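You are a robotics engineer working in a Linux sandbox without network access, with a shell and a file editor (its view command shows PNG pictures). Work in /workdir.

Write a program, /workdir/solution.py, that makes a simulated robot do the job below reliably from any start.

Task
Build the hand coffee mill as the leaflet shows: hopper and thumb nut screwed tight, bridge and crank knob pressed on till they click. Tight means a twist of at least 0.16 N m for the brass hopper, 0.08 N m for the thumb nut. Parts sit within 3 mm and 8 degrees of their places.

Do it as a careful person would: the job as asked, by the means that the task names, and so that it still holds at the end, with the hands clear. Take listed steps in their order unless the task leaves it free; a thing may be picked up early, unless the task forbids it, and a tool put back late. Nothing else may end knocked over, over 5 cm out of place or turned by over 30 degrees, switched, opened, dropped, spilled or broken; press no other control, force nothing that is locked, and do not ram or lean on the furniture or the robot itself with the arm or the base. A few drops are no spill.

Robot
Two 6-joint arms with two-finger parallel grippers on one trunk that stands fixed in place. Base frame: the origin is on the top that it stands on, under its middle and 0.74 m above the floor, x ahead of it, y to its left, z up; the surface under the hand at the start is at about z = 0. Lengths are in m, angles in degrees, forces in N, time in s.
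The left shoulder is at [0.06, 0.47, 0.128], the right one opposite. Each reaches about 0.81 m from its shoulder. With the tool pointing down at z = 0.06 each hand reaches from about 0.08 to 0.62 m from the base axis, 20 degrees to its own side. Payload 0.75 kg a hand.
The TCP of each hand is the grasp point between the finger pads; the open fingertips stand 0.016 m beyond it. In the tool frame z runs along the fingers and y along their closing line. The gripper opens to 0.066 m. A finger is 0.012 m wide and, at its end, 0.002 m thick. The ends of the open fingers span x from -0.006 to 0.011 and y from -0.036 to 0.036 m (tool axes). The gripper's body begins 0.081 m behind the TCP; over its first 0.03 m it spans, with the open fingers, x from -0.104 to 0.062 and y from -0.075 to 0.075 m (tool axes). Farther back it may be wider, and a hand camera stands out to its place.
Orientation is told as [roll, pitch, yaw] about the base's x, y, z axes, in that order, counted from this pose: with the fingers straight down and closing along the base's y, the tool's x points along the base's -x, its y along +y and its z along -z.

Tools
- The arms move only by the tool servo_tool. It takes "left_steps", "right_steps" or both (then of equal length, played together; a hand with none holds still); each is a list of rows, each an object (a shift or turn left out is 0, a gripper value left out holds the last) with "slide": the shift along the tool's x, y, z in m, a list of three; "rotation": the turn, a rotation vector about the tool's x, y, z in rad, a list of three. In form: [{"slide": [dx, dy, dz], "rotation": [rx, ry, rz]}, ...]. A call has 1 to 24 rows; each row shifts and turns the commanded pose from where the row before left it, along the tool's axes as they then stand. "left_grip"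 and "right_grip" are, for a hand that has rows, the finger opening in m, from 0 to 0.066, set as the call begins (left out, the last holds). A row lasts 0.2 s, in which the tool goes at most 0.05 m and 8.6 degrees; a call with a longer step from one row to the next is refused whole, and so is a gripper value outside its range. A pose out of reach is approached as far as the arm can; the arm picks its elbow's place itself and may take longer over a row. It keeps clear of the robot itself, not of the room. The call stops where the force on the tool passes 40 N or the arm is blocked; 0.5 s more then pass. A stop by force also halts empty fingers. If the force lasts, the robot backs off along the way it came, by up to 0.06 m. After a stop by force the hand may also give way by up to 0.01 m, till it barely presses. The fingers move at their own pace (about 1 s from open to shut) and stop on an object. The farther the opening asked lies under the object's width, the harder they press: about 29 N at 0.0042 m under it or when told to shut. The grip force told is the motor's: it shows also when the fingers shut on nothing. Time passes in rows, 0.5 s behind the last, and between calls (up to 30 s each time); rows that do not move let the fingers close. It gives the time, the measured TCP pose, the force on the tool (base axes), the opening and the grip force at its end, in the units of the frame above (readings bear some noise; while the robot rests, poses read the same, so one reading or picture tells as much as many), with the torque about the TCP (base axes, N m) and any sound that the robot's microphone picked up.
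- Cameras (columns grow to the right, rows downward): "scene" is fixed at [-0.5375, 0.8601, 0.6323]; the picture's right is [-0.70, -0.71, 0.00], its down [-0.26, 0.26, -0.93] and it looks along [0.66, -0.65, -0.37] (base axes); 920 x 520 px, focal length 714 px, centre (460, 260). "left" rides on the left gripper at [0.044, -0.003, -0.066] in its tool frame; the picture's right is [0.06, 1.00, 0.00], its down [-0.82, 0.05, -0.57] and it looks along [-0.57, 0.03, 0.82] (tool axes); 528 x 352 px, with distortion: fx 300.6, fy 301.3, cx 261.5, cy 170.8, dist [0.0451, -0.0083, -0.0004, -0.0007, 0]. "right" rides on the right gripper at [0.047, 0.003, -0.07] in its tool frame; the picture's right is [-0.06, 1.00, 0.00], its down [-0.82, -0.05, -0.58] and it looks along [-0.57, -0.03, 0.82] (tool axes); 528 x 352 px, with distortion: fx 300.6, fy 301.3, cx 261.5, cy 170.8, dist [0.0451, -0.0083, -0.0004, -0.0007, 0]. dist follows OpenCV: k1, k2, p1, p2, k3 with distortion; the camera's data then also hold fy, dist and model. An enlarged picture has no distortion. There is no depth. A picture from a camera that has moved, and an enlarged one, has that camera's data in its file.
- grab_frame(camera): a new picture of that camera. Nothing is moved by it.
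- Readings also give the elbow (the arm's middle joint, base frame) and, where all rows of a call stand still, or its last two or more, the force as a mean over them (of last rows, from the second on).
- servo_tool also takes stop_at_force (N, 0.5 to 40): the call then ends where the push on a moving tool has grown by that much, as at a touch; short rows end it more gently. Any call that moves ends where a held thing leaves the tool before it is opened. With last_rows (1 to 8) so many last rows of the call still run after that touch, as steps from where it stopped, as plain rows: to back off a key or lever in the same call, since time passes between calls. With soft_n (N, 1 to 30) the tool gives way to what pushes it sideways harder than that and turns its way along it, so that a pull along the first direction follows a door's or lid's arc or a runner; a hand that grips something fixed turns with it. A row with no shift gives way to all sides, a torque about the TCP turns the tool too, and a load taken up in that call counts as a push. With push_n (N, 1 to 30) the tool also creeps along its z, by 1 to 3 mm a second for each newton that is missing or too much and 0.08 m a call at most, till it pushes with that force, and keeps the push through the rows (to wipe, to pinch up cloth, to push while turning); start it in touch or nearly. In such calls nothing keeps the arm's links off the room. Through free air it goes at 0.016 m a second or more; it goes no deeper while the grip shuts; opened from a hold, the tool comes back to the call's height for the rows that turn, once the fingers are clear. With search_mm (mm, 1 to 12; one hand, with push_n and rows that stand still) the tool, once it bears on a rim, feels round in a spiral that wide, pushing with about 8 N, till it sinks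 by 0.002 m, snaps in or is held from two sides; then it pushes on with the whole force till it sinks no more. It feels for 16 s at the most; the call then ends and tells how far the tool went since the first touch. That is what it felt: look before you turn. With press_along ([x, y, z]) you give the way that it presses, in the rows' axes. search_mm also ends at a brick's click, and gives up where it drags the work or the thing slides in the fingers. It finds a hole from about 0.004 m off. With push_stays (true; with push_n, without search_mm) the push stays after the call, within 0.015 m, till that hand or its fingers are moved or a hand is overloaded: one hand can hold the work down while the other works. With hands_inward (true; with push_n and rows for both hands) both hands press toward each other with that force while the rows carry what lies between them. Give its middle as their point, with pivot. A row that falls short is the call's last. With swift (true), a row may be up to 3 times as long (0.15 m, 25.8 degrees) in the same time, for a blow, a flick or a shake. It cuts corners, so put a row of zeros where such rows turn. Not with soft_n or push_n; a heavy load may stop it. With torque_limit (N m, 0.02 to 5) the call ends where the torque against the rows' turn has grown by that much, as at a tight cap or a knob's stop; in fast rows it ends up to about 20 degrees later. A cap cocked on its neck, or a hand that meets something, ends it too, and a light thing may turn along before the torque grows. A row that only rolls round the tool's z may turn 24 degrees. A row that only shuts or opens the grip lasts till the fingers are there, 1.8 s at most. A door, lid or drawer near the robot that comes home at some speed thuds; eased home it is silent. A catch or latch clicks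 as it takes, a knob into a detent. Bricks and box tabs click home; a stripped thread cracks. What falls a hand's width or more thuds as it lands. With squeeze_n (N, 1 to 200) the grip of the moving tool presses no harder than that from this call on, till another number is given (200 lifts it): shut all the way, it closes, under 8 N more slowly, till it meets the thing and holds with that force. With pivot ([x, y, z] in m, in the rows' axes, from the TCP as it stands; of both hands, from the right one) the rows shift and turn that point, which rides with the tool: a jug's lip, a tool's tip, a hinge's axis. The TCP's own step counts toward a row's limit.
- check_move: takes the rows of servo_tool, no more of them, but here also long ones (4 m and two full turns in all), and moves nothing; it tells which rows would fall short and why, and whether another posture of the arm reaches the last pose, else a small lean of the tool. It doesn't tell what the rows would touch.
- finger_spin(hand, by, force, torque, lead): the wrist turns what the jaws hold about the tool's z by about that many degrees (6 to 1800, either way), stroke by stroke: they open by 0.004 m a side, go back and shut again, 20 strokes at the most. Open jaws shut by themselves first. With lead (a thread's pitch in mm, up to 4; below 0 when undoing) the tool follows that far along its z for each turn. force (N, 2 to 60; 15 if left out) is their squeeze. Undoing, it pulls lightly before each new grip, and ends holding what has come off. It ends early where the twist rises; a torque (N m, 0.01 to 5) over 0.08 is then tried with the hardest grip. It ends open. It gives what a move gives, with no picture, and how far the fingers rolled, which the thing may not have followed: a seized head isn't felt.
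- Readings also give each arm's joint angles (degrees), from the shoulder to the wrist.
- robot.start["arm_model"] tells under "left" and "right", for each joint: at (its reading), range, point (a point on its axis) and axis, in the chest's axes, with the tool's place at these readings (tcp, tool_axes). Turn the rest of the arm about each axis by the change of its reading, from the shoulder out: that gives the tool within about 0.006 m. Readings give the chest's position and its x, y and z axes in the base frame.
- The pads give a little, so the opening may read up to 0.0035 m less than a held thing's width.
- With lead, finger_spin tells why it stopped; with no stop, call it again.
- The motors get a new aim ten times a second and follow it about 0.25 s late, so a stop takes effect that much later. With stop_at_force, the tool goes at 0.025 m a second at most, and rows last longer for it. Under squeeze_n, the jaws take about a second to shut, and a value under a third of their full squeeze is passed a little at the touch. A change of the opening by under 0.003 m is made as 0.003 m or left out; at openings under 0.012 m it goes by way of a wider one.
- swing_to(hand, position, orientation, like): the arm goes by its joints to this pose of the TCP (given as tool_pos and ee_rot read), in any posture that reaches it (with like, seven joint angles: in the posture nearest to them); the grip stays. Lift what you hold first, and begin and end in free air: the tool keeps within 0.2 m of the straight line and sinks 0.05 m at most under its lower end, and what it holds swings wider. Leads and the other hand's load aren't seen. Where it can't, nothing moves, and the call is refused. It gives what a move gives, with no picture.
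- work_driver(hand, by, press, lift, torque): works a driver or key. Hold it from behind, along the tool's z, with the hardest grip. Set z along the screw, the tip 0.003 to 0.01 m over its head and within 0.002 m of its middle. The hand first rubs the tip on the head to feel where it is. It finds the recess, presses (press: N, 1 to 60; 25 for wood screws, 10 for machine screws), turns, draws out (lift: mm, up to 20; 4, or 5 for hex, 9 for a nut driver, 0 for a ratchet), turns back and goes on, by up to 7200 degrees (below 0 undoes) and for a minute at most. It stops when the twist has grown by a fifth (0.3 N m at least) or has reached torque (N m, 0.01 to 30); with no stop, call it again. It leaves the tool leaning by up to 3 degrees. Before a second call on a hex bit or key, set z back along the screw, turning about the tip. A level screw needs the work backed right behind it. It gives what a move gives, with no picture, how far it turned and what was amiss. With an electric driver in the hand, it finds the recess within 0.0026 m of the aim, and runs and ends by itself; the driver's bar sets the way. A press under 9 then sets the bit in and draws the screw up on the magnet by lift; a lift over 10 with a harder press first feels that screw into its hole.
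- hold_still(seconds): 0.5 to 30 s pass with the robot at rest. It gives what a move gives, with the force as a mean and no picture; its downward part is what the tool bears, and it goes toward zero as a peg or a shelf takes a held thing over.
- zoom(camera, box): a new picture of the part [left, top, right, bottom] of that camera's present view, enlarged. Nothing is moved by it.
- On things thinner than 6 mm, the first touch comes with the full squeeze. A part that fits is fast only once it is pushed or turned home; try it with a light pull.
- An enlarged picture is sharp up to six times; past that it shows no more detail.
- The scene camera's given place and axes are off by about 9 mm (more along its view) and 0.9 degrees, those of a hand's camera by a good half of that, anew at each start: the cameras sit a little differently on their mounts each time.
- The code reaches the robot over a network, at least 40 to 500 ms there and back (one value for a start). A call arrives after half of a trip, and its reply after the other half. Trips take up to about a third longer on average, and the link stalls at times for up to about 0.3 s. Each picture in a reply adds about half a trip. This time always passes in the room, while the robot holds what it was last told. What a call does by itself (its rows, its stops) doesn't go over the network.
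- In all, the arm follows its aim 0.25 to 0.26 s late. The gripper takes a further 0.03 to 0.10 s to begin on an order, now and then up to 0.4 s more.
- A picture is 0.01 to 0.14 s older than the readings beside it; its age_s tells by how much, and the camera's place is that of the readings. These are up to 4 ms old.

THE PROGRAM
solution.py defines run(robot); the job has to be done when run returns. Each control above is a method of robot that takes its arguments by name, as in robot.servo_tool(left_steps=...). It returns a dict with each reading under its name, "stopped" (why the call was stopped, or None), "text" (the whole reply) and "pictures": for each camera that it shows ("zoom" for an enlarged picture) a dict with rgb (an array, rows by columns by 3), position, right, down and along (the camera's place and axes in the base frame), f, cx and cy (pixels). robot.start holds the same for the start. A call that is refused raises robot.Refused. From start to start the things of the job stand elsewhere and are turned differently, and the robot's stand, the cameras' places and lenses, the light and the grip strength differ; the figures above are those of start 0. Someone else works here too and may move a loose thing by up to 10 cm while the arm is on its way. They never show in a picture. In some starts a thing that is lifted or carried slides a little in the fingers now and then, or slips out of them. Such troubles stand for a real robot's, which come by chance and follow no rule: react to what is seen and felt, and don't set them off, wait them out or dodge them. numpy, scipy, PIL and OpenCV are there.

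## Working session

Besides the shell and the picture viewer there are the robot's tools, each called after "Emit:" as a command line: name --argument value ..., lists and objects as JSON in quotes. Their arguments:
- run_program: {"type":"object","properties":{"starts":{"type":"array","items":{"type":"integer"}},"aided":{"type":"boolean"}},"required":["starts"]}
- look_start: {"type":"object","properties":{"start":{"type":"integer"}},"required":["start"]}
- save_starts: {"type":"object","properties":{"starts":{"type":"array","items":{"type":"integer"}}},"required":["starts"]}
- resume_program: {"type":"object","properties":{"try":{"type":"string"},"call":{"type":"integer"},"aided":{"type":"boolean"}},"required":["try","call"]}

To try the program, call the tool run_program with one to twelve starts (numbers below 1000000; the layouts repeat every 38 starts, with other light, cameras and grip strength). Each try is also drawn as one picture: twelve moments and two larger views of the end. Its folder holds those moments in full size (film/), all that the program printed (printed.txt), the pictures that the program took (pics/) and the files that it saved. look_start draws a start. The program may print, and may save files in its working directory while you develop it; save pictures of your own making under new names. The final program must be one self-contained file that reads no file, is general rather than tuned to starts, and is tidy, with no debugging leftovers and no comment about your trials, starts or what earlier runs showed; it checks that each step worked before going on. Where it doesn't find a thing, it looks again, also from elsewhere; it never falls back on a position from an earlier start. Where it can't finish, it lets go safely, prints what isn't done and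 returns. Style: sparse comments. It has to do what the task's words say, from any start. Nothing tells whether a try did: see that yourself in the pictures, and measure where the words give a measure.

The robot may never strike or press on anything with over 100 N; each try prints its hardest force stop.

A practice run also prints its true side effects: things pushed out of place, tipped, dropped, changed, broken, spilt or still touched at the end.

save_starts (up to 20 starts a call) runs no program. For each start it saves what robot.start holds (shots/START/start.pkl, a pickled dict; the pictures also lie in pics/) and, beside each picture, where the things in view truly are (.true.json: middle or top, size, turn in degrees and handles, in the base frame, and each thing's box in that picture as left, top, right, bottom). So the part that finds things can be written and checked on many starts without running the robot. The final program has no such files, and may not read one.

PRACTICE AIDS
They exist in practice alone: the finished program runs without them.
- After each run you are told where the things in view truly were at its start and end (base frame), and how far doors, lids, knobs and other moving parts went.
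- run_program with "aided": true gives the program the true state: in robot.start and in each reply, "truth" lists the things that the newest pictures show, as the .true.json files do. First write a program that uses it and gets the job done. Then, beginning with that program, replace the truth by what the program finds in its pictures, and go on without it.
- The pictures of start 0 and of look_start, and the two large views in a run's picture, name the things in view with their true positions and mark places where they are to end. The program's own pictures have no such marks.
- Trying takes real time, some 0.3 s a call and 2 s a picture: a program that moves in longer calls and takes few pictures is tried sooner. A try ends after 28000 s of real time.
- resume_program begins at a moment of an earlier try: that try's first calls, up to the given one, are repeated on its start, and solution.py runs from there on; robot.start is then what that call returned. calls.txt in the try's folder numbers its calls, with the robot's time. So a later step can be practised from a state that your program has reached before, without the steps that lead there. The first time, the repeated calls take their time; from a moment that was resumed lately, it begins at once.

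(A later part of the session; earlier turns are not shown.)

```bash
cd /workdir && wc -l src/p*.py && cat src/p9*.py
```

```text
    91 src/p0_base.py
   130 src/p1_shape.py
   135 src/p2_parts.py
   170 src/p3_fit.py
   270 src/p4_arm.py
    81 src/p5_calib.py
   124 src/p6_room.py
   262 src/p6a_find.py
   249 src/p7_bench.py
   270 src/p8_hands.py
   613 src/p9_mill.py
  2395 total


# ---------------------------------------------------------------- building the mill

SITE = pose((0.195, 0, 0), EZ * 90 * DEG)
TOP = 0.1885
HIGH = 0.18
PIN = 0.078
INWARD = -98 * DEG
TIPS = np.array([0.004, 0, TIP])
NUDGES = [(x * MM, y * MM, 0) for x, y in ((0, 0), (0, 0), (1.3, 0), (-1.3, 0), (0, 1.3), (0, -1.3), (0, 0))]
TWISTS = [(0, 0, a * DEG) for a in (0, 20, -20, 10, -10, 30, -30)]
FORCES = np.array([7, 14, 21, 26])
ROCKS = (0 * EX, EX, EY, -EX, -EY)


def flattened(T):
    return pose(T[:3, 3] * (1, 1, 0), EZ * heading(T[:3, 0]))


def between(A, B, count):
    return [nudged(A, gap_to(A, B) * share) for share in np.linspace(0, 1, count + 1)[1:]]


class Mill(Handler):
    fresh = None  # the part that has been let go on the mill and is not yet known to be home
    drawer_forces = (1, 2.5)

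    def part(self, kind):
        return next((part for part in self.built if part.kind is kind), None)

    def axis(self, z):
        """A pose on the mill's axis; high up it follows the spindle, which leans a little."""
        spindle = self.part(SPINDLE)
        aside = spindle.T[:2, 2] * np.interp(z, (0.15, 0.172, TOP), (0, 0.092, TOP - 0.08)) if spindle else (0, 0)
        return self.case.T @ pose((*aside, z))

    def upright_at(self, arm, z, x=0.0):
        """The hand, facing as it does, with its fingertips at a height on the axis."""
        return pose(self.axis(z)[:3, 3] + TIP * EZ, hand_turn(heading(-arm.tool()[:3, 0]))) @ pose(-x * EX)

    def tips_height(self, arm):
        return apply(inv(self.case.T) @ arm.tool(), TIPS)[2]

    def set_on(self, kind, T):
        self.fresh = Thing(kind, T)
        self.built.append(self.fresh)

    def release(self, arm, more=0.009):
        self.set_on(arm.held.kind, inv(self.case.T) @ arm.tool() @ arm.held.T)
        self.let_go(arm, more)

    def disown(self, why):
        """The newest part is not where it belongs, so it counts as loose again."""
        part, self.fresh = self.built.pop(), None
        self.loose.insert(0, Thing(part.kind, self.case.T @ part.T))
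        raise Trouble('the %s %s' % (part.kind.name, why))

    def note_fall(self, thing):
        """A part that slipped right over its place may well have fallen into it."""
        T, goal = inv(self.case.T) @ thing.T, self.pin(0) if thing.kind is KNOB and self.part(CRANK) else self.axis(0)
        if thing.kind is not CASE and norm((thing.T - goal)[:2, 3]) < 5 * MM and T[2, 3] < (0.215 if self.part(SPINDLE) else 0.11):
            self.set_on(thing.kind, T)
        else:
            super().note_fall(thing)

    # ------------------------------------------------------------ looking at the mill

    def see_mill(self, arm, reach=0.008):
        """Corrects the mill's pose for this posture of the arm, if enough of it shows; finds it again if it has moved."""
        firm = [(part.kind.shape, part.T) for part in self.built if part.kind not in (SPINDLE, CRANK, NUT, KNOB) and part is not self.fresh]
        view = arm.look(self.axis(0.06)[:3, 3], 0.19)
        prior = stiffness((4 * MM, 4 * MM, 1.5 * MM), (0.3 * DEG, 0.3 * DEG, 3 * DEG))
        fit = match(view, Group([(CASE.shape, np.eye(4))] + firm), flattened(self.case.T), prior, reach)
        note('mill', view, fit, self.case.T)  #D
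        if fit.count < 70:
            return
        if fit.score < 0.35 or norm(gap_to(fit.T, self.case.T)[:2]) > 0.8 * reach:
            if arm.held:
                self.park(arm)
            self.sight_case(self.other(arm) if arm.held else arm)
            raise Trouble('the mill was not where it had been')
        self.case.T = fit.T

    def see_part(self, arm, part, starts, prior, reach, middle, size, depths=None):
        view = arm.look(apply(self.case.T @ part.T, middle), size)
        others = [(thing.kind.shape, thing.T) for thing, own in zip(self.mill(), [None] + self.built) if own is not part]
        fit = max((match(view, part.kind.shape, self.case.T @ start, prior, reach, others, depths) for start in starts),
                  key=lambda fit: fit.score * min(fit.count, 40))
        note(part.kind.name, view, fit, self.case.T @ part.T, 'built')  #D
        return fit.score * (fit.count > 15), inv(self.case.T) @ fit.T

    def see_spindle(self, arm):
        spindle = self.part(SPINDLE)
        prior = stiffness((3 * MM, 3 * MM, 0.5 * MM), (1.5 * DEG, 1.5 * DEG, DEG))
        score, T = self.see_part(arm, spindle, [spindle.T], prior, 0.006, (0, 0, 0.115), 0.06)
        if score > 0.3:
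            turn = rot(turn_between(EZ, apply(T, SPINDLE.height * EZ) - 0.08 * EZ))
            spindle.T = pose(0.08 * EZ, turn) @ pose(-0.0205 * EZ)

    def see_crank(self, arm, spread=8):
        crank = self.part(CRANK)
        yaws = heading(crank.T[:3, 0]) + np.arange(-spread, spread + 1, 4 if spread < 10 else 6) * DEG
        starts = [pose(crank.T[:3, 3], EZ * yaw) @ pose(turn=EY * droop * DEG) for yaw in yaws for droop in (1, 7)]
        prior = stiffness((1.5 * MM, 1.5 * MM, MM), (3 * DEG, 3 * DEG, 10 * DEG))
        score, T = self.see_part(arm, crank, starts, prior, 0.003, (0.04, 0, 0.008), 0.13 + 0.001 * spread)
        if score > 0.35:
            crank.T = T
        return score > 0.35

    def view_crank(self, arm):
        for turn, lean, spread in ((0, 15, 36), (35, 10, 60), (-35, 10, 180)):
            self.visit(arm, apply(self.case.T, (0.025, 0, 0.17)), 0.18, turn, lean)
            self.see_mill(arm)
            if self.see_crank(arm, spread):
                return
        raise Trouble('the crank is not to be seen on the mill')

    def seen_above(self, arm, seat):
        """How far above its seat the newest part is seen; it is given up if it is not on the axis."""
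        part = self.fresh
        heights = [part.T[2, 3], seat, seat + 0.005]
        for turn in (0, 40):
            self.visit(arm, self.axis(heights[0] + part.kind.height / 2)[:3, 3], 0.19, turn, 8)
            self.see_mill(arm)
            starts = [pose(z * EZ, EZ * heading(part.T[:3, 0])) for z in heights]
            score, T = self.see_part(arm, part, starts, stiffness(3 * MM, 3 * DEG), 0.004, part.kind.middle, part.kind.size + 0.02)
            if score > 0.35 and norm(T[:2, 3]) < 3.5 * MM and T[2, 3] > seat - 3 * MM and tilt_of(T) < 8 * DEG:
                part.T = T
                return T[2, 3] - seat
        self.disown('is not in its seat')

    # ------------------------------------------------------------ the case and the drawer

    def place_case(self):
        """Brings the case, which is too heavy to lift, to where both hands reach over it."""
        for _ in range(12):
            if self.at_site():
                views = ((0, 5, 0.22), (60, 0, 0.22), (-60, 0, 0.22), (-105, 12, 0.24))
                self.face_front([self.sight_case(arm, *view) for arm in self.arms[::-1] for view in views])
                if self.at_site(1.3):
                    return
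            for thing in [thing for thing in self.loose if 0.08 < thing.middle[0] < 0.5 and abs(thing.middle[1]) < 0.095]:
                self.rearrange(self.locate(thing.kind, thing))
            self.slide_case(min(self.arms, key=lambda arm: norm(self.case.middle - arm.shoulder)))
        raise Trouble('the case will not go to its place')

    def at_site(self, slack=1.0):
        off = gap_to(self.case.T, SITE) / slack
        return norm(off[:2]) < 0.014 and abs(off[5]) < 8 * DEG
< truncated lines 204-333 >
...f not self.fresh:
            self.slide_drawer()
        self.push_drawer()

    # ------------------------------------------------------------ the parts on the axis

    def lower(self, kind, gates, bottom, target=None, look=None, first=None, leans=UPRIGHT, turns=ALL_ROUND):
        """Fetches a part and lowers it through the heights at which it has to find a hole or a shaft."""
        target = target or self.axis
        on_spindle = self.part(SPINDLE) is not None
        start = max(gates[0][0], TOP if on_spindle else 0.092) + 0.012
        ahead = 0.9 * kind.radius + 0.002 if gates[0][0] > HIGH else 0.0

        def plan(arm, held):
            if kind is CRANK and held[0, 0] > -0.5:
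                return np.inf, None
            return self.plan_put(arm, held, target(bottom), start - bottom, ahead, turns, [self.case])

        def hand(z, x=0.0, y=0.0, twist=0.0):
            return target(z) @ pose((x, y, 0), EZ * (turn + twist)) @ inv(arm.held.T)

        def height():
            return (inv(target(0)) @ arm.tool() @ arm.held.T)[2, 3]

        def stand_off():
            return shifted(hand(start), -ahead * hand(start)[:3, 0] * (1, 1, 0))

        def look_again(high):
            self.see_mill(arm)
            self.see_held(arm)
            if high and ahead:
                (look or self.see_spindle)(arm)

        arm = self.fetch(kind, lambda arm, held: plan(arm, held)[0], leans)
        if first:
            first()
        turn = plan(arm, arm.held.T)[1]
        if turn is None:
            raise Trouble('the %s is held askew' % kind.name)
        self.go(arm, arm.solve(stand_off()))
        look_again(True)
        arm.move(hand(start - 0.005), 0.04)
        for gate, tries in gates:
            for count, nudge in enumerate(tries):
                if count and not any(nudge):
                    arm.move(hand(start if gate > HIGH else gate + 0.006), 0.04, learn=False)
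                    if gate > HIGH:
                        arm.move(stand_off(), 0.04)
                    look_again(gate > HIGH)
                elif count:
                    arm.move(hand(gate + 0.004, *tries[count - 1]), 0.04, learn=False)
                free = gate == gates[0][0]
                arm.move(hand(gate + 0.003, *nudge), 0.04, learn=free)
                if free:
                    arm.settle(hand(gate + 0.003, *nudge))
                say('over', gate, gap_to(hand(gate), arm.tool()) / U)  #D
                arm.move(hand(gate - 0.006, *nudge), 0.03, learn=False)
                if tries is TWISTS and -4 * MM < height() - gate < -1.6 * MM:
                    arm.move(hand(gate - 0.008, *nudge), 0.03, learn=False)
                say('gate', gate, count, (height() - gate) / MM)  #D
                if height() < gate - (4 if tries is TWISTS else 1.6) * MM:
                    break
            else:
                if gate - bottom > 0.005:
                    raise Trouble('the %s does not go on' % kind.name)
        for z in np.linspace(gate - 0.006, bottom - MM, int((gate - bottom) / 0.025) + 2)[1:]:
            arm.move(hand(z), 0.04, learn=False)
            say('down', z, (height() - z) / MM)  #D
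            if height() > z + 0.005:
                break
        return arm, hand, height

    def drive(self, arm, at, above, home, forces):
        """Pushes down, harder whenever it sticks, till it has been pushed firmly and is home."""
        for force in forces:
            for _ in range(12):
                before = above()
                try:
                    arm.move(at(before - 0.003), 0.02, force=-EZ * force)
                except Overload:
                    say('push', force, above() / MM, 99)  #D
                    return
                say('push', force, above() / MM, arm.force, arm.clicked or '')  #D
                if above() < -0.008 or force > 20 and home():
                    return
                if before - above() < 1.2 * MM:
                    break
            if arm.force > 27:
                return

    def come_over(self, arm, z, gap):
        """Brings the empty hand, from wherever it is, to a height on the axis."""
        if norm((arm.tool() - self.axis(0))[:2, 3]) > 0.012:
            self.make_way(arm)
            over = pose(self.axis(0.205 + TIP)[:3, 3], hand_turn(heading(self.case.middle - arm.shoulder)))
            self.go(arm, arm.solve(over), max(gap, 0.02))
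            self.see_mill(arm)
            arm.settle(self.upright_at(arm, 0.2, 0.004))
        arm.move(self.upright_at(arm, z, 0.004), 0.05, learn=False)

    def press(self, arm, seat, top, gap, forces=FORCES):
        """Presses the newest part with the fingertips, `top` above its foot, and gives how far above its seat it stays."""
        def above():
            return self.tips_height(arm) - top - seat

        def home():
            return arm.clicked if part.kind is BRIDGE else above() < MM + 0.02 * gap

        def at(by):
            return self.upright_at(arm, seat + top + by, 0.004) @ pose(TIPS, rock * 0.6 * MM / gap) @ pose(-TIPS)

        part, arm.clicked = self.fresh, False
        self.come_over(arm, part.T[2, 3] + top + 0.009, gap)
        for count, rock in enumerate(ROCKS[:len(forces) + 1]):
            clear = at(part.T[2, 3] - seat + 0.006)
            arm.move(clear, 0.05, gap)
            arm.settle(clear, 0.7 * MM, 3)
            self.drive(arm, at, above, home, forces * (1 + 0.05 * count))
            result = above()
            say('pressed', part.kind.name, result / MM)  #D
            part.T = pose(EZ * (seat + max(result, 0)), EZ * heading(part.T[:3, 0]))
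            if home():
                break
        self.rise(arm, 0.02)
        return result

    def press_home(self, seat, top, gap, forces=FORCES):
        """Presses till the newest part is felt or seen at its seat."""
        part, arm = self.fresh, self.arm_for(self.fresh.kind)
        if abs(self.press(arm, seat, top, gap, forces)) > 1.3 * MM + 0.02 * gap:
            above = self.seen_above(arm, seat)
            if above > 4 * MM and part.kind is CRANK:
                self.disown('has not found the flats of the spindle')
            if above > 1.6 * MM:
                raise Trouble('the %s is not right down' % part.kind.name)
        part.T[2, 3] = seat

    def stack(self, kind, gates, seat, gap, drop=0.0):
        if not self.fresh:
            self.release(self.lower(kind, [(gate, NUDGES) for gate in gates], seat + drop)[0])
        self.press_home(seat, kind.height, gap)

    def fit_spindle(self):
        """The fingers start it straight; when they slip, the palm takes over."""
        if not self.fresh:
            arm, hand, height = self.lower(SPINDLE, [(0.084, NUDGES)], 0.079, leans=FORWARD)
            self.drive(arm, lambda by: hand(0.0595 + by), lambda: height() - 0.0595, lambda: height() < 0.072, FORCES[:3])
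            self.release(arm, 0.006)
        self.press_home(0.0595, 0.032, 0.013)

    def screw(self, arm, rest, home, pitch, tips, opening, limit, tight, step):
        """Turns the newest part clockwise stroke by stroke with the last joint, till the twist beyond its friction passes `tight`."""
        way, push, idle = -arm.sign, 2.5, []
        self.come_over(arm, rest + tips, opening)
        for stroke in range(int((rest - home) / pitch * 1.125) + 5):
            z = max(rest - stroke * pitch / 1.125, home) + tips
            self.let_go(arm, opening - arm.gap)
            arm.settle(self.upright_at(arm, z), 0.8 * MM, 3)
            arm.roll(-way * 160 * DEG)
            idle.append(abs(arm.twist))
            arm.settle(self.upright_at(arm, z), 0.8 * MM, 3)
            arm.grip(0)
            if arm.gap < 2 * self.fresh.kind.radius - 4 * MM:
                break
            enough = tight + np.clip(np.median(idle), 0.06, 0.15)
            stopped = arm.roll(way * 160 * DEG, push, torque_limit=limit)
            say('stroke', stroke, stopped, arm.q[5] / DEG, arm.twist, 'idle', idle[-1], arm.gap / MM, gap_to(self.upright_at(arm, z), arm.tool())[:3] / MM)  #D
            for _ in range(int(100 / step) if stopped else 0):
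                if way * arm.q[5] > 168 * DEG or arm.twist > enough:
                    break
                arm.roll(arm.q[5] + way * step * DEG, push)
                say('  twist', arm.q[5] / DEG, arm.twist, arm.gap / MM)  #D
            if arm.twist > enough:
                return True
        return False

    def fit_hopper(self):
        arm = self.left
        if not self.fresh:
            self.lower(HOPPER, [(0.09, NUDGES)], 0.086)
            self.release(arm, OPEN)
        tight = self.screw(arm, 0.086, 0.08, 3 * MM, 0.03, OPEN, 0.2, 0.26, 1.5)
        self.let_go(arm, OPEN)
        self.rise(arm, 0.02)
        if self.seen_above(arm, 0.08) > 1.8 * MM or not tight:
            raise Trouble('the hopper is not screwed down')
        self.fresh.T = pose(0.08 * EZ)

    def fit_crank(self):
        if not self.fresh:
            self.release(self.lower(CRANK, [(TOP, NUDGES), (0.178, TWISTS)], 0.169, turns=[0])[0])
            self.rise(self.right, 0.03)
        self.press_home(0.169, 0.008, 0.013, FORCES[:3])

    def fork(self, angle, out):
        """The left hand lying level, with a finger at each side of the crank's pin."""
        place = apply(self.case.T, level(angle) * PIN + 0.181 * EZ) - out * level(INWARD)
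        return pose(place, hand_turn(INWARD, 80 * DEG)) @ pose(0.003 * EX, EZ * np.pi)

    def hold_crank(self):
        arm, crank = self.left, self.part(CRANK)
        self.view_crank(arm)
        angle = heading(crank.T[:3, 0])
        self.go(arm, arm.solve(self.fork(angle, 0.047)), 0.03)
        arm.settle(self.fork(angle, 0.04), MM, 2)
        arm.move(self.fork(angle, 0.007), 0.04)
        arm.grip(0.014)
        arm.busy = True
        for share in np.linspace(1, 0, int(abs(angle) / (15 * DEG)) + 2)[1:]:
            arm.move(self.fork(angle * share, 0.007), 0.04, learn=False)
        crank.T = pose(turn=-angle * EZ) @ crank.T

    def fit_nut(self):
        """The spindle would turn along, so the left hand holds the crank meanwhile."""
        arm = self.right
        if self.fresh:
            self.hold_crank()
        else:
            self.lower(NUT, [(TOP, NUDGES)], 0.184, first=self.hold_crank)
            self.release(arm)
        tight = self.screw(arm, 0.184, 0.1785, MM, 0.004, 0.034, 0.15, 0.12, 4)
        arm.roll(arm.q[5] + arm.sign * 17.5 * DEG, 1)
        self.let_go(arm, 0.011)
        self.press_home(0.1785, NUT.height, 0.008, FORCES[:1] - 2)
        self.back_off(self.left)
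        if not tight:
            raise Trouble('the thumb nut is not tight')

    def pin(self, z):
        return self.case.T @ self.part(CRANK).T @ pose((PIN, 0, z - 0.169))

    def click_knob(self):
        """Pressing from above would lever the crank, so the left hand pinches knob and crank together."""
        arm, knob = self.left, self.fresh

        def pinch(out):
            turn = hand_turn(INWARD, 88 * DEG) @ rot(-EZ * 90 * DEG)
            return pose(apply(self.case.T @ knob.T, 0.0115 * EZ), turn) @ pose((-0.003, 0, -0.006 - out))

        def see_knob(depths):
            starts = [pose(turn=EZ * yaw * DEG) @ knob.T for yaw in (0, 15, -15)]
            score, T = self.see_part(arm, knob, starts, stiffness(4 * MM, 3 * DEG), 0.014, KNOB.middle, 0.085, depths)
            if score > 0.45:
                knob.T = T
            return score > 0.45

        knob.T = pose((*knob.T[:2, 3], 0.178))
        self.visit(arm, apply(self.case.T, (0.04, 0, 0.18)), 0.18, 0, 15)
        self.see_mill(arm)
        seen = see_knob(None)
        self.go(arm, arm.solve(pinch(0.045)), OPEN)
        if not see_knob((1,)) and not seen:
            knob.T[2, 3] = 0
            self.disown('is not on its pin')
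        arm.settle(pinch(0.03), MM, 2)
        arm.move(pinch(0), 0.04)
        arm.settle(pinch(0), 0.7 * MM, 3)
        arm.clicked = False
        arm.grip(0)
        arm.grip(None)
        say('pinch', arm.gap / MM, arm.clicked)  #D
        clicked, astray = arm.clicked, heading(knob.T[:3, 3])
        if abs(astray) > 2 * DEG:
            knob.T = pose(turn=-astray * EZ) @ knob.T
            arm.move(pinch(0), 0.03, learn=False)
        self.let_go(arm, OPEN)
        self.back_off(arm)
        if not clicked:
            raise Trouble('the knob has not clicked')

    def fit_knob(self):
        if not self.fresh:
            arm = self.right
            self.view_crank(arm)
            self.lower(KNOB, [(0.195, NUDGES)], 0.178, self.pin, self.see_crank, leans=FORWARD)
            self.release(arm)
            arm.move(arm.tool() @ pose(-0.03 * EZ), 0.05, learn=False)
        self.click_knob()

    def clear_hands(self):
        for arm in self.arms:
            if arm.held:
                self.lay_down(arm)
            self.park(arm)

    def steps(self):
        return [('finding the case', self.calibrate),
                ('finding the parts', self.survey),
                ('placing the case', self.place_case),
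                ('the drawer', self.fit_drawer),
                ('the lower bearing', lambda: self.stack(BEARING, [0.08], 0.076, 0.013)),
                ('the spindle', self.fit_spindle),
                ('the cone burr', lambda: self.stack(CONE, [TOP], 0.086, 0.011, 0.008)),
                ('the ring burr', lambda: self.stack(RING, [0.09], 0.08, 0.041)),
                ('the hopper', self.fit_hopper),
                ('the bridge', lambda: self.stack(BRIDGE, [TOP - 0.003, 0.142], 0.136, 0.05, 0.0015)),
                ('the upper bearing', lambda: self.stack(BEARING, [TOP], 0.146, 0.013, 0.004)),
                ('the lid', lambda: self.stack(LID, [TOP - 0.0056], 0.15, 0.02)),
                ('the spacer', lambda: self.stack(SPACER, [TOP], 0.161, 0.011)),
                ('the crank', self.fit_crank),
                ('the thumb nut', self.fit_nut),
                ('the crank knob', self.fit_knob),
                ('clearing the hands', self.clear_hands)]

    def attempt(self, step):
        """Tries a step a few times, with the hands freed in between."""
        for _ in range(6):
            if went_well(step):
                self.fresh, self.purposes, self.tried, self.vain_searches = None, {}, [], 0
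                return True
            for arm in self.arms:
                went_well(self.back_off, arm)
        return False


def went_well(action, *arguments):
    try:
        action(*arguments)
    except Exception as trouble:
        print('Trouble: %s.' % trouble)
        if not isinstance(trouble, Trouble): say(traceback.format_exc())  #D
        return False
    return True


def run(robot):
    mill = Mill(robot)
    steps = mill.steps()
    for number, (_, step) in enumerate(steps):
        if not mill.attempt(step):
            print('Not done: %s.' % ', '.join(name for name, _ in steps[number:-1]))
            mill.attempt(mill.clear_hands)
            return
    print('The mill is built.')
```

```bash
cd /workdir && cat src/p8*.py
```

```text
# ---------------------------------------------------------------- taking and putting down

PAD = np.array([3.5, 0, 13]) * MM
UPRIGHT = (0, 8, -8, 16, -16)
STEEP = UPRIGHT + (25, -25, 35, -35, 45, -45, 55, -55, 70, -70, 90, -90, 110, -110, 135, -135)
FORWARD = (0, 8, 16, 25, 35, 45)
ALL_ROUND = np.arange(0, 360, 20) * DEG
ALIKE = np.r_[[0.02] * 3, [0.45] * 3]


def grip_pose(grip, way, lean):
    """The tool's pose on a part; the more it leans, the higher the pads sit, to keep the fingertips up."""
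    x, y, _, tips, top, _ = grip
    height = min(tips + 3 * np.cos(lean) + 5.5 * abs(np.sin(lean)), top - 1.5)
    return pose(np.array([x, y, height]) * MM, hand_turn(way, lean)) @ pose(-PAD)


def strain(arm, *postures):
    """How awkward postures are; without end if one is out of reach or brings the hand against its own shoulder."""
    room = min(arm.room(q) for q in postures) / DEG
    if room <= 0:
        return np.inf
    hand = np.vstack([placed(arm.tool(q), hand_balls(60)) for q in postures])
    cramp = max(0.122 - (np.linalg.norm(hand[:, :3] - arm.shoulder, axis=1) - hand[:, 3]).min(), 0) / MM
    return abs(postures[0][5]) / DEG / 40 + abs(postures[0][3]) / DEG / 20 + max(13 - room, 0) ** 2 / 6 + (cramp if cramp < 25 else np.inf)


class Grip:
    def __init__(self, cost, over, opening, width, T):
        self.cost, self.over, self.opening, self.width, self.T = cost, over, opening, width, T


class Handler(Bench):
    def __init__(self, robot):
        super().__init__(robot)
        self.purposes, self.tried = {}, []

    def plan_grip(self, arm, thing, leans, usable):
        """The best free grip on a part, or None. `usable` gives the cost of going on with it from the part's pose in the hand."""
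        kind, space, itself = thing.kind, self.space(arm, [thing]), Space(thing.solids)
        best, later = Grip(np.inf, *[None] * 4), {}
        failed = [T for kind_tried, T in self.tried if kind_tried is kind]
        for lean, (rank, grip) in product(leans, enumerate(kind.grips)):
            for way in range(0, 360, 15) if grip[5] is None else [grip[5]]:
                G = grip_pose(grip, way * DEG, lean * DEG)
                cost = min(abs(lean), 45 + abs(lean) / 10) + 2 * rank + 20 * sum(norm(gap_to(thing.T @ G, T) / ALIKE) < 1 for T in failed)
                key = (lean, rank, 0 if kind.round else way)
                if cost + later.get(key, 0) >= best.cost or (thing.T @ G)[2, 2] > -0.5:
                    continue
                on = arm.solve(thing.T @ G)
                back = max(kind.height - grip[3] * MM, 0.008) + 0.012
                over = arm.solve(thing.T @ G @ pose(-back * EZ), on) if arm.room(on) > 0 else None
                cost += strain(arm, on, over)
                if cost + later.get(key, 0) >= best.cost:
                    continue
                for spare, short in product((12, 7), (0, 2)):
                    opening = min((grip[2] + spare) * MM, OPEN)
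                    balls = [arm_balls(arm, on + share * (over - on), opening) for share in (short * MM / back, 0.5, 1)]
                    if space.clearance(np.vstack(balls)) > 0.6 * MM and itself.clearance(balls[0][balls[0][:, 3] > 0]) > 2 * MM:
                        aside = space.clearance(np.vstack([balls[0] + np.r_[4 * MM * level(a), 0] for a in np.arange(4) * np.pi / 2]))
                        cost += 12 - spare + 4 * short + 3 * max(-aside / MM, 0)
                        if cost < best.cost and key not in later:
                            later[key] = usable(arm, inv(G))
                        if cost + later.get(key, 0) < best.cost:
                            best = Grip(cost + later[key], over, opening, grip[2] * MM, G @ pose(-short * MM * EZ))
                        break
        say('grip', kind.name, best.cost, best.over is not None and (np.arccos(-best.T[2, 2]) / DEG, best.opening, best.over / DEG))  #D
        return best if best.over is not None else None

    def plan_put(self, arm, held, target, rise, ahead=0.0, turns=ALL_ROUND, without=()):
        """The cost and the best turn about the target's axis in which the arm can lower a part onto it."""
        space, options = self.space(arm, without), []
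        for turn in turns:
            tool = target @ pose(turn=EZ * turn) @ inv(held)
            low = arm.solve(tool) if tool[2, 2] < -0.5 else None
            if arm.room(low) > 0:
                high = [arm.solve(shifted(tool, rise * EZ - out * tool[:3, 0] * (1, 1, 0)), low) for out in (0, ahead)]
                options.append((strain(arm, low, *high), turn, low, high[0]))
        for cost, turn, *postures in sorted(options, key=lambda option: option[0]):
            if cost < np.inf and min(space.clearance(arm_balls(arm, q)) for q in postures) > -MM:
                return cost, turn
        return np.inf, None

    def close_on(self, arm, thing, grip):
        """Shuts the fingers on a part after a last look. False if it isn't there, or isn't between them."""
        self.go(arm, grip.over, grip.opening)
        kind, loose_tilt = thing.kind, 0.5 if tilt_of(thing.T) < 0.1 * DEG else 4
        view = arm.look(thing.middle, kind.size + 0.024)
        prior = stiffness((8 * MM, 8 * MM, 3 * MM), np.array([loose_tilt, loose_tilt, 4]) * DEG)
        fit = match(view, kind.shape, thing.T, prior, 0.01, self.shapes([thing]), depths=(1,))
        note(kind.name, view, fit, thing.T)  #D
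        if fit.score < 0.38:
            return False
        goal = fit.T @ grip.T
        arm.settle(goal @ pose(EZ * (inv(goal) @ arm.tool())[2, 3]), 0.8 * MM, 3)
        arm.move(goal, 0.05)
        arm.settle(goal, 0.7 * MM, 3)
        say('at grip', (inv(goal) @ arm.tool())[:3, 3] / MM)  #D
        held, arm.width = inv(arm.tool()) @ fit.T, grip.width
        if arm.miss(goal) < 3 * MM:
            arm.grip(0)
            say('gap', arm.gap / MM)  #D
        if not -3.5 * MM < arm.gap - grip.width < 1.5 * MM:
            arm.grip(grip.opening)
            arm.move(goal @ pose(-0.03 * EZ), 0.05)
            return False
        arm.held = Thing(kind, shifted(held, -EY * (held @ grip.T)[1, 3]))
        return True

    def take(self, arm, thing, grip):
        self.tried.append((thing.kind, thing.T @ grip.T))
        if not self.close_on(arm, thing, grip):
            return False
        self.loose.remove(thing)
        self.rise(arm, 0.04 if thing.kind is SPINDLE else 0.02)
        self.see_held(arm)
        self.tried.pop()
        return True

    def rise(self, arm, by):
        """Lifts the hand straight up; over the mill, till it is above the spindle."""
        tool = arm.tool()
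        lowest = arm_balls(arm, arm.q, held=arm.held)[:, 2].min()
        if self.case and norm((tool[:3, 3] - self.case.middle)[:2]) < 0.045:
            by = max(by, (0.198 if any(part.kind is SPINDLE for part in self.built) else 0.1) - lowest)
        arm.move(shifted(tool, by * EZ), 0.06, learn=False)

    def see_held(self, arm):
        """Measures how the part sits in the fingers, where it may have slid or swung."""
        held = arm.held
        view = arm.look(apply(arm.tool(), held.middle), held.kind.size + 0.016)
        view.blockers.pop()
        axes = np.kron(np.eye(2), view.tool[:3, :3])
        prior = axes @ stiffness((4 * MM, 1 * MM, 4 * MM), (2 * DEG, 8 * DEG, 3 * DEG)) @ axes.T
        fits = []
        for swing in (0, 12, -12, 25, -25):
            start = view.tool @ pose(PAD, EY * swing * DEG) @ pose(-PAD) @ held.T
            fits.append(match(view, held.kind.shape, start, prior, 0.008 if swing else 0.004, depths=(1,)))
            if fits[0].score > 0.6:
                break
        fit = max(fits, key=lambda fit: fit.score * min(fit.count, 60))
        note(held.kind.name, view, fit, view.tool @ held.T, 'held')  #D
        if fit.score < 0.33:
            raise Trouble('the %s does not sit well in the fingers' % held.kind.name)
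        held.T = inv(view.tool) @ fit.T

    def let_go(self, arm, more=0.009):
        arm.relax()
        arm.grip(arm.gap + more)
        arm.held = None

    def free_spots(self, arms, kind, without):
        """Flat, roomy places in easy reach of all these arms."""
        ys = np.arange(0.11, 0.4, 0.015) * arms[0].sign if arms[0] is arms[-1] else np.arange(-0.12, 0.121, 0.015)
        places = np.array([(x, y, 0.012) for x in np.arange(0.06, 0.5, 0.015) for y in ys])
        outside, reach = self.off_boards(places), np.max([np.hypot(*(places - arm.shoulder)[:, :2].T) for arm in arms], 0)
        room = np.minimum(Space(self.clutter(without)).distances(places) - kind.size / 2, 0.07)
        worth = room - 0.3 * abs(reach - 0.36) - (abs(outside) < kind.size / 2 + 0.008)
        places[:, 2], chosen = 0.009 * (outside < 0), []
        for place in places[np.argsort(-worth)]:
            if len(chosen) < 4 and all(norm(place - other) > 0.06 for other in chosen):
                chosen.append(place)
        return chosen

    def plan_lay(self, arm, kind, held, without=(), quarters=(0, 1, -1), turn_sets=(ALL_ROUND,)):
        """Yields costs and poses of putting a part down, upright or a quarter turn from that."""
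        for quarter in quarters:
            stance = pose(turn=unit(held[1, :3] * (1, 1, 0)) * quarter * np.pi / 2) @ pose(-kind.middle)
            foot = apply(stance, kind.shape.corners)[:, 2].min()
            drop = max(foot - placed(stance @ inv(held), hand_balls(30))[:, 2].min(), 0)
            stance[2, 3] += drop - foot
            places = [self.holder.T[:3, 3]] if kind is SPINDLE and not quarter else self.free_spots([arm, self.arm_for(kind)], kind, without)
            for place, turns in product(places if drop < 0.01 else (), turn_sets):
                cost, turn = self.plan_put(arm, held @ inv(stance), pose(place), 0.04, turns=turns, without=without)
                if turn is not None:
                    yield cost + 80 * abs(quarter) + 5 * drop / MM, pose(place, EZ * turn) @ stance

    def plan_move(self, arm, thing, quarters=(0, 1, -1)):
        def usable(arm, held):
            return next(self.plan_lay(arm, thing.kind, held, [thing], quarters), [np.inf])[0]
        return self.plan_grip(arm, thing, STEEP, usable)

    def onward(self, thing):
        """The cost of the next grip on a part: to stand it up if it lies, else to build with it."""
        arm = self.arm_for(thing.kind)
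        if tilt_of(thing.T) > 0.1:
            grip = self.plan_move(arm, thing, [0])
        else:
            grip = self.plan_grip(arm, thing, *self.purposes.get(thing.kind, (UPRIGHT, lambda arm, held: 0)))
        return grip.cost if grip else np.inf

    def places_for(self, arm, held):
        """Where to stand a held part; else where to lay it so that a new grip can stand it up; else just as it is held."""
        kind = held.kind
        for quarters in ([0], [1, -1]):
            turn_sets = [ALL_ROUND] if kind.round and not any(quarters) else ALL_ROUND[::2, None]
            options = islice(self.plan_lay(arm, kind, held.T, (), quarters, turn_sets), 18)
            for _, T in sorted(options, key=lambda option: option[0] + self.onward(Thing(kind, option[1])))[:3]:
                yield T
        for place in self.free_spots([arm], kind, ()):
            tool = pose(place, hand_turn(heading(place - arm.shoulder)))
            lowest = min(apply(tool @ held.T, kind.shape.corners)[:, 2].min(), place[2] - TIP)
            yield shifted(tool @ held.T, EZ * (place[2] - lowest))

    def lay_down(self, arm):
        self.make_way(arm)
        held = arm.held
        for target in self.places_for(arm, held):
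            over = arm.solve(shifted(target @ inv(held.T), 0.04 * EZ))
            if self.way_to(arm, over):
                break
        self.go(arm, over)
        arm.settle(shifted(target @ inv(held.T), 0.032 * EZ), MM, 3)
        arm.move(shifted(target @ inv(held.T), -1.5 * MM * EZ), 0.03, learn=False)
        self.let_go(arm)
        self.loose.insert(0, Thing(held.kind, target))
        arm.move(shifted(arm.tool() @ pose(-0.03 * EZ), 0.01 * EZ), 0.05, learn=False)

    def rearrange(self, thing):
        """Stands a part that lies badly at a free place; if it is hemmed in, a neighbour goes first."""
        near = sorted((other for other in self.loose if other.kind is not SPINDLE and other is not thing),
                      key=lambda other: norm(other.middle - thing.middle) - other.kind.size / 2)
        for other in [thing] + [other for other in near[:2] if norm(other.middle - thing.middle) < 0.12]:
            for arm in sorted(self.arms, key=lambda arm: norm(other.middle - arm.shoulder)):
                if self.plan_move(arm, other):
                    self.make_way(arm)
                    other = other if other is thing else self.locate(other.kind, other)
                    grip = self.plan_move(arm, other)
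                    if grip and self.take(arm, other, grip):
                        self.lay_down(arm)
                    return
        raise Trouble('the %s cannot be gripped where it lies' % thing.kind.name)

    def fetch(self, kind, usable, leans=UPRIGHT):
        arm, self.purposes[kind] = self.arm_for(kind), (leans, usable)
        if arm.held:
            self.lay_down(arm)
        for _ in range(8):
            thing = self.locate(kind)
            grip = self.plan_grip(arm, thing, leans, usable)
            if grip is None:
                self.rearrange(thing)
            elif self.take(arm, thing, grip):
                return arm
        raise Trouble('the %s could not be taken' % kind.name)

    def note_fall(self, thing):
        if thing.kind is not CASE:
            self.loose.insert(0, Thing(thing.kind, pose((thing.middle - thing.kind.middle) * (1, 1, 0))))

    def back_off(self, arm):
        """After trouble: frees the hand, and puts down what it holds."""
        arm.busy = False
        if arm.held and (arm.held.kind is CASE or arm.gap < max(arm.width - 4 * MM, MM)):
            arm.lose()
        if arm.dropped:
            self.note_fall(arm.dropped)
            arm.dropped = None
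        if arm.parked:
            return
        if not arm.held:
            arm.grip(arm.gap + 0.012)
        if arm.tool()[2, 2] > -0.5:
            arm.move(arm.tool() @ pose(-0.045 * EZ), 0.05, learn=False)
        elif self.space(arm).clearance(arm_balls(arm, arm.q, held=arm.held)) < 0.012:
            self.rise(arm, 0.025)
        if arm.held:
            self.lay_down(arm)
```

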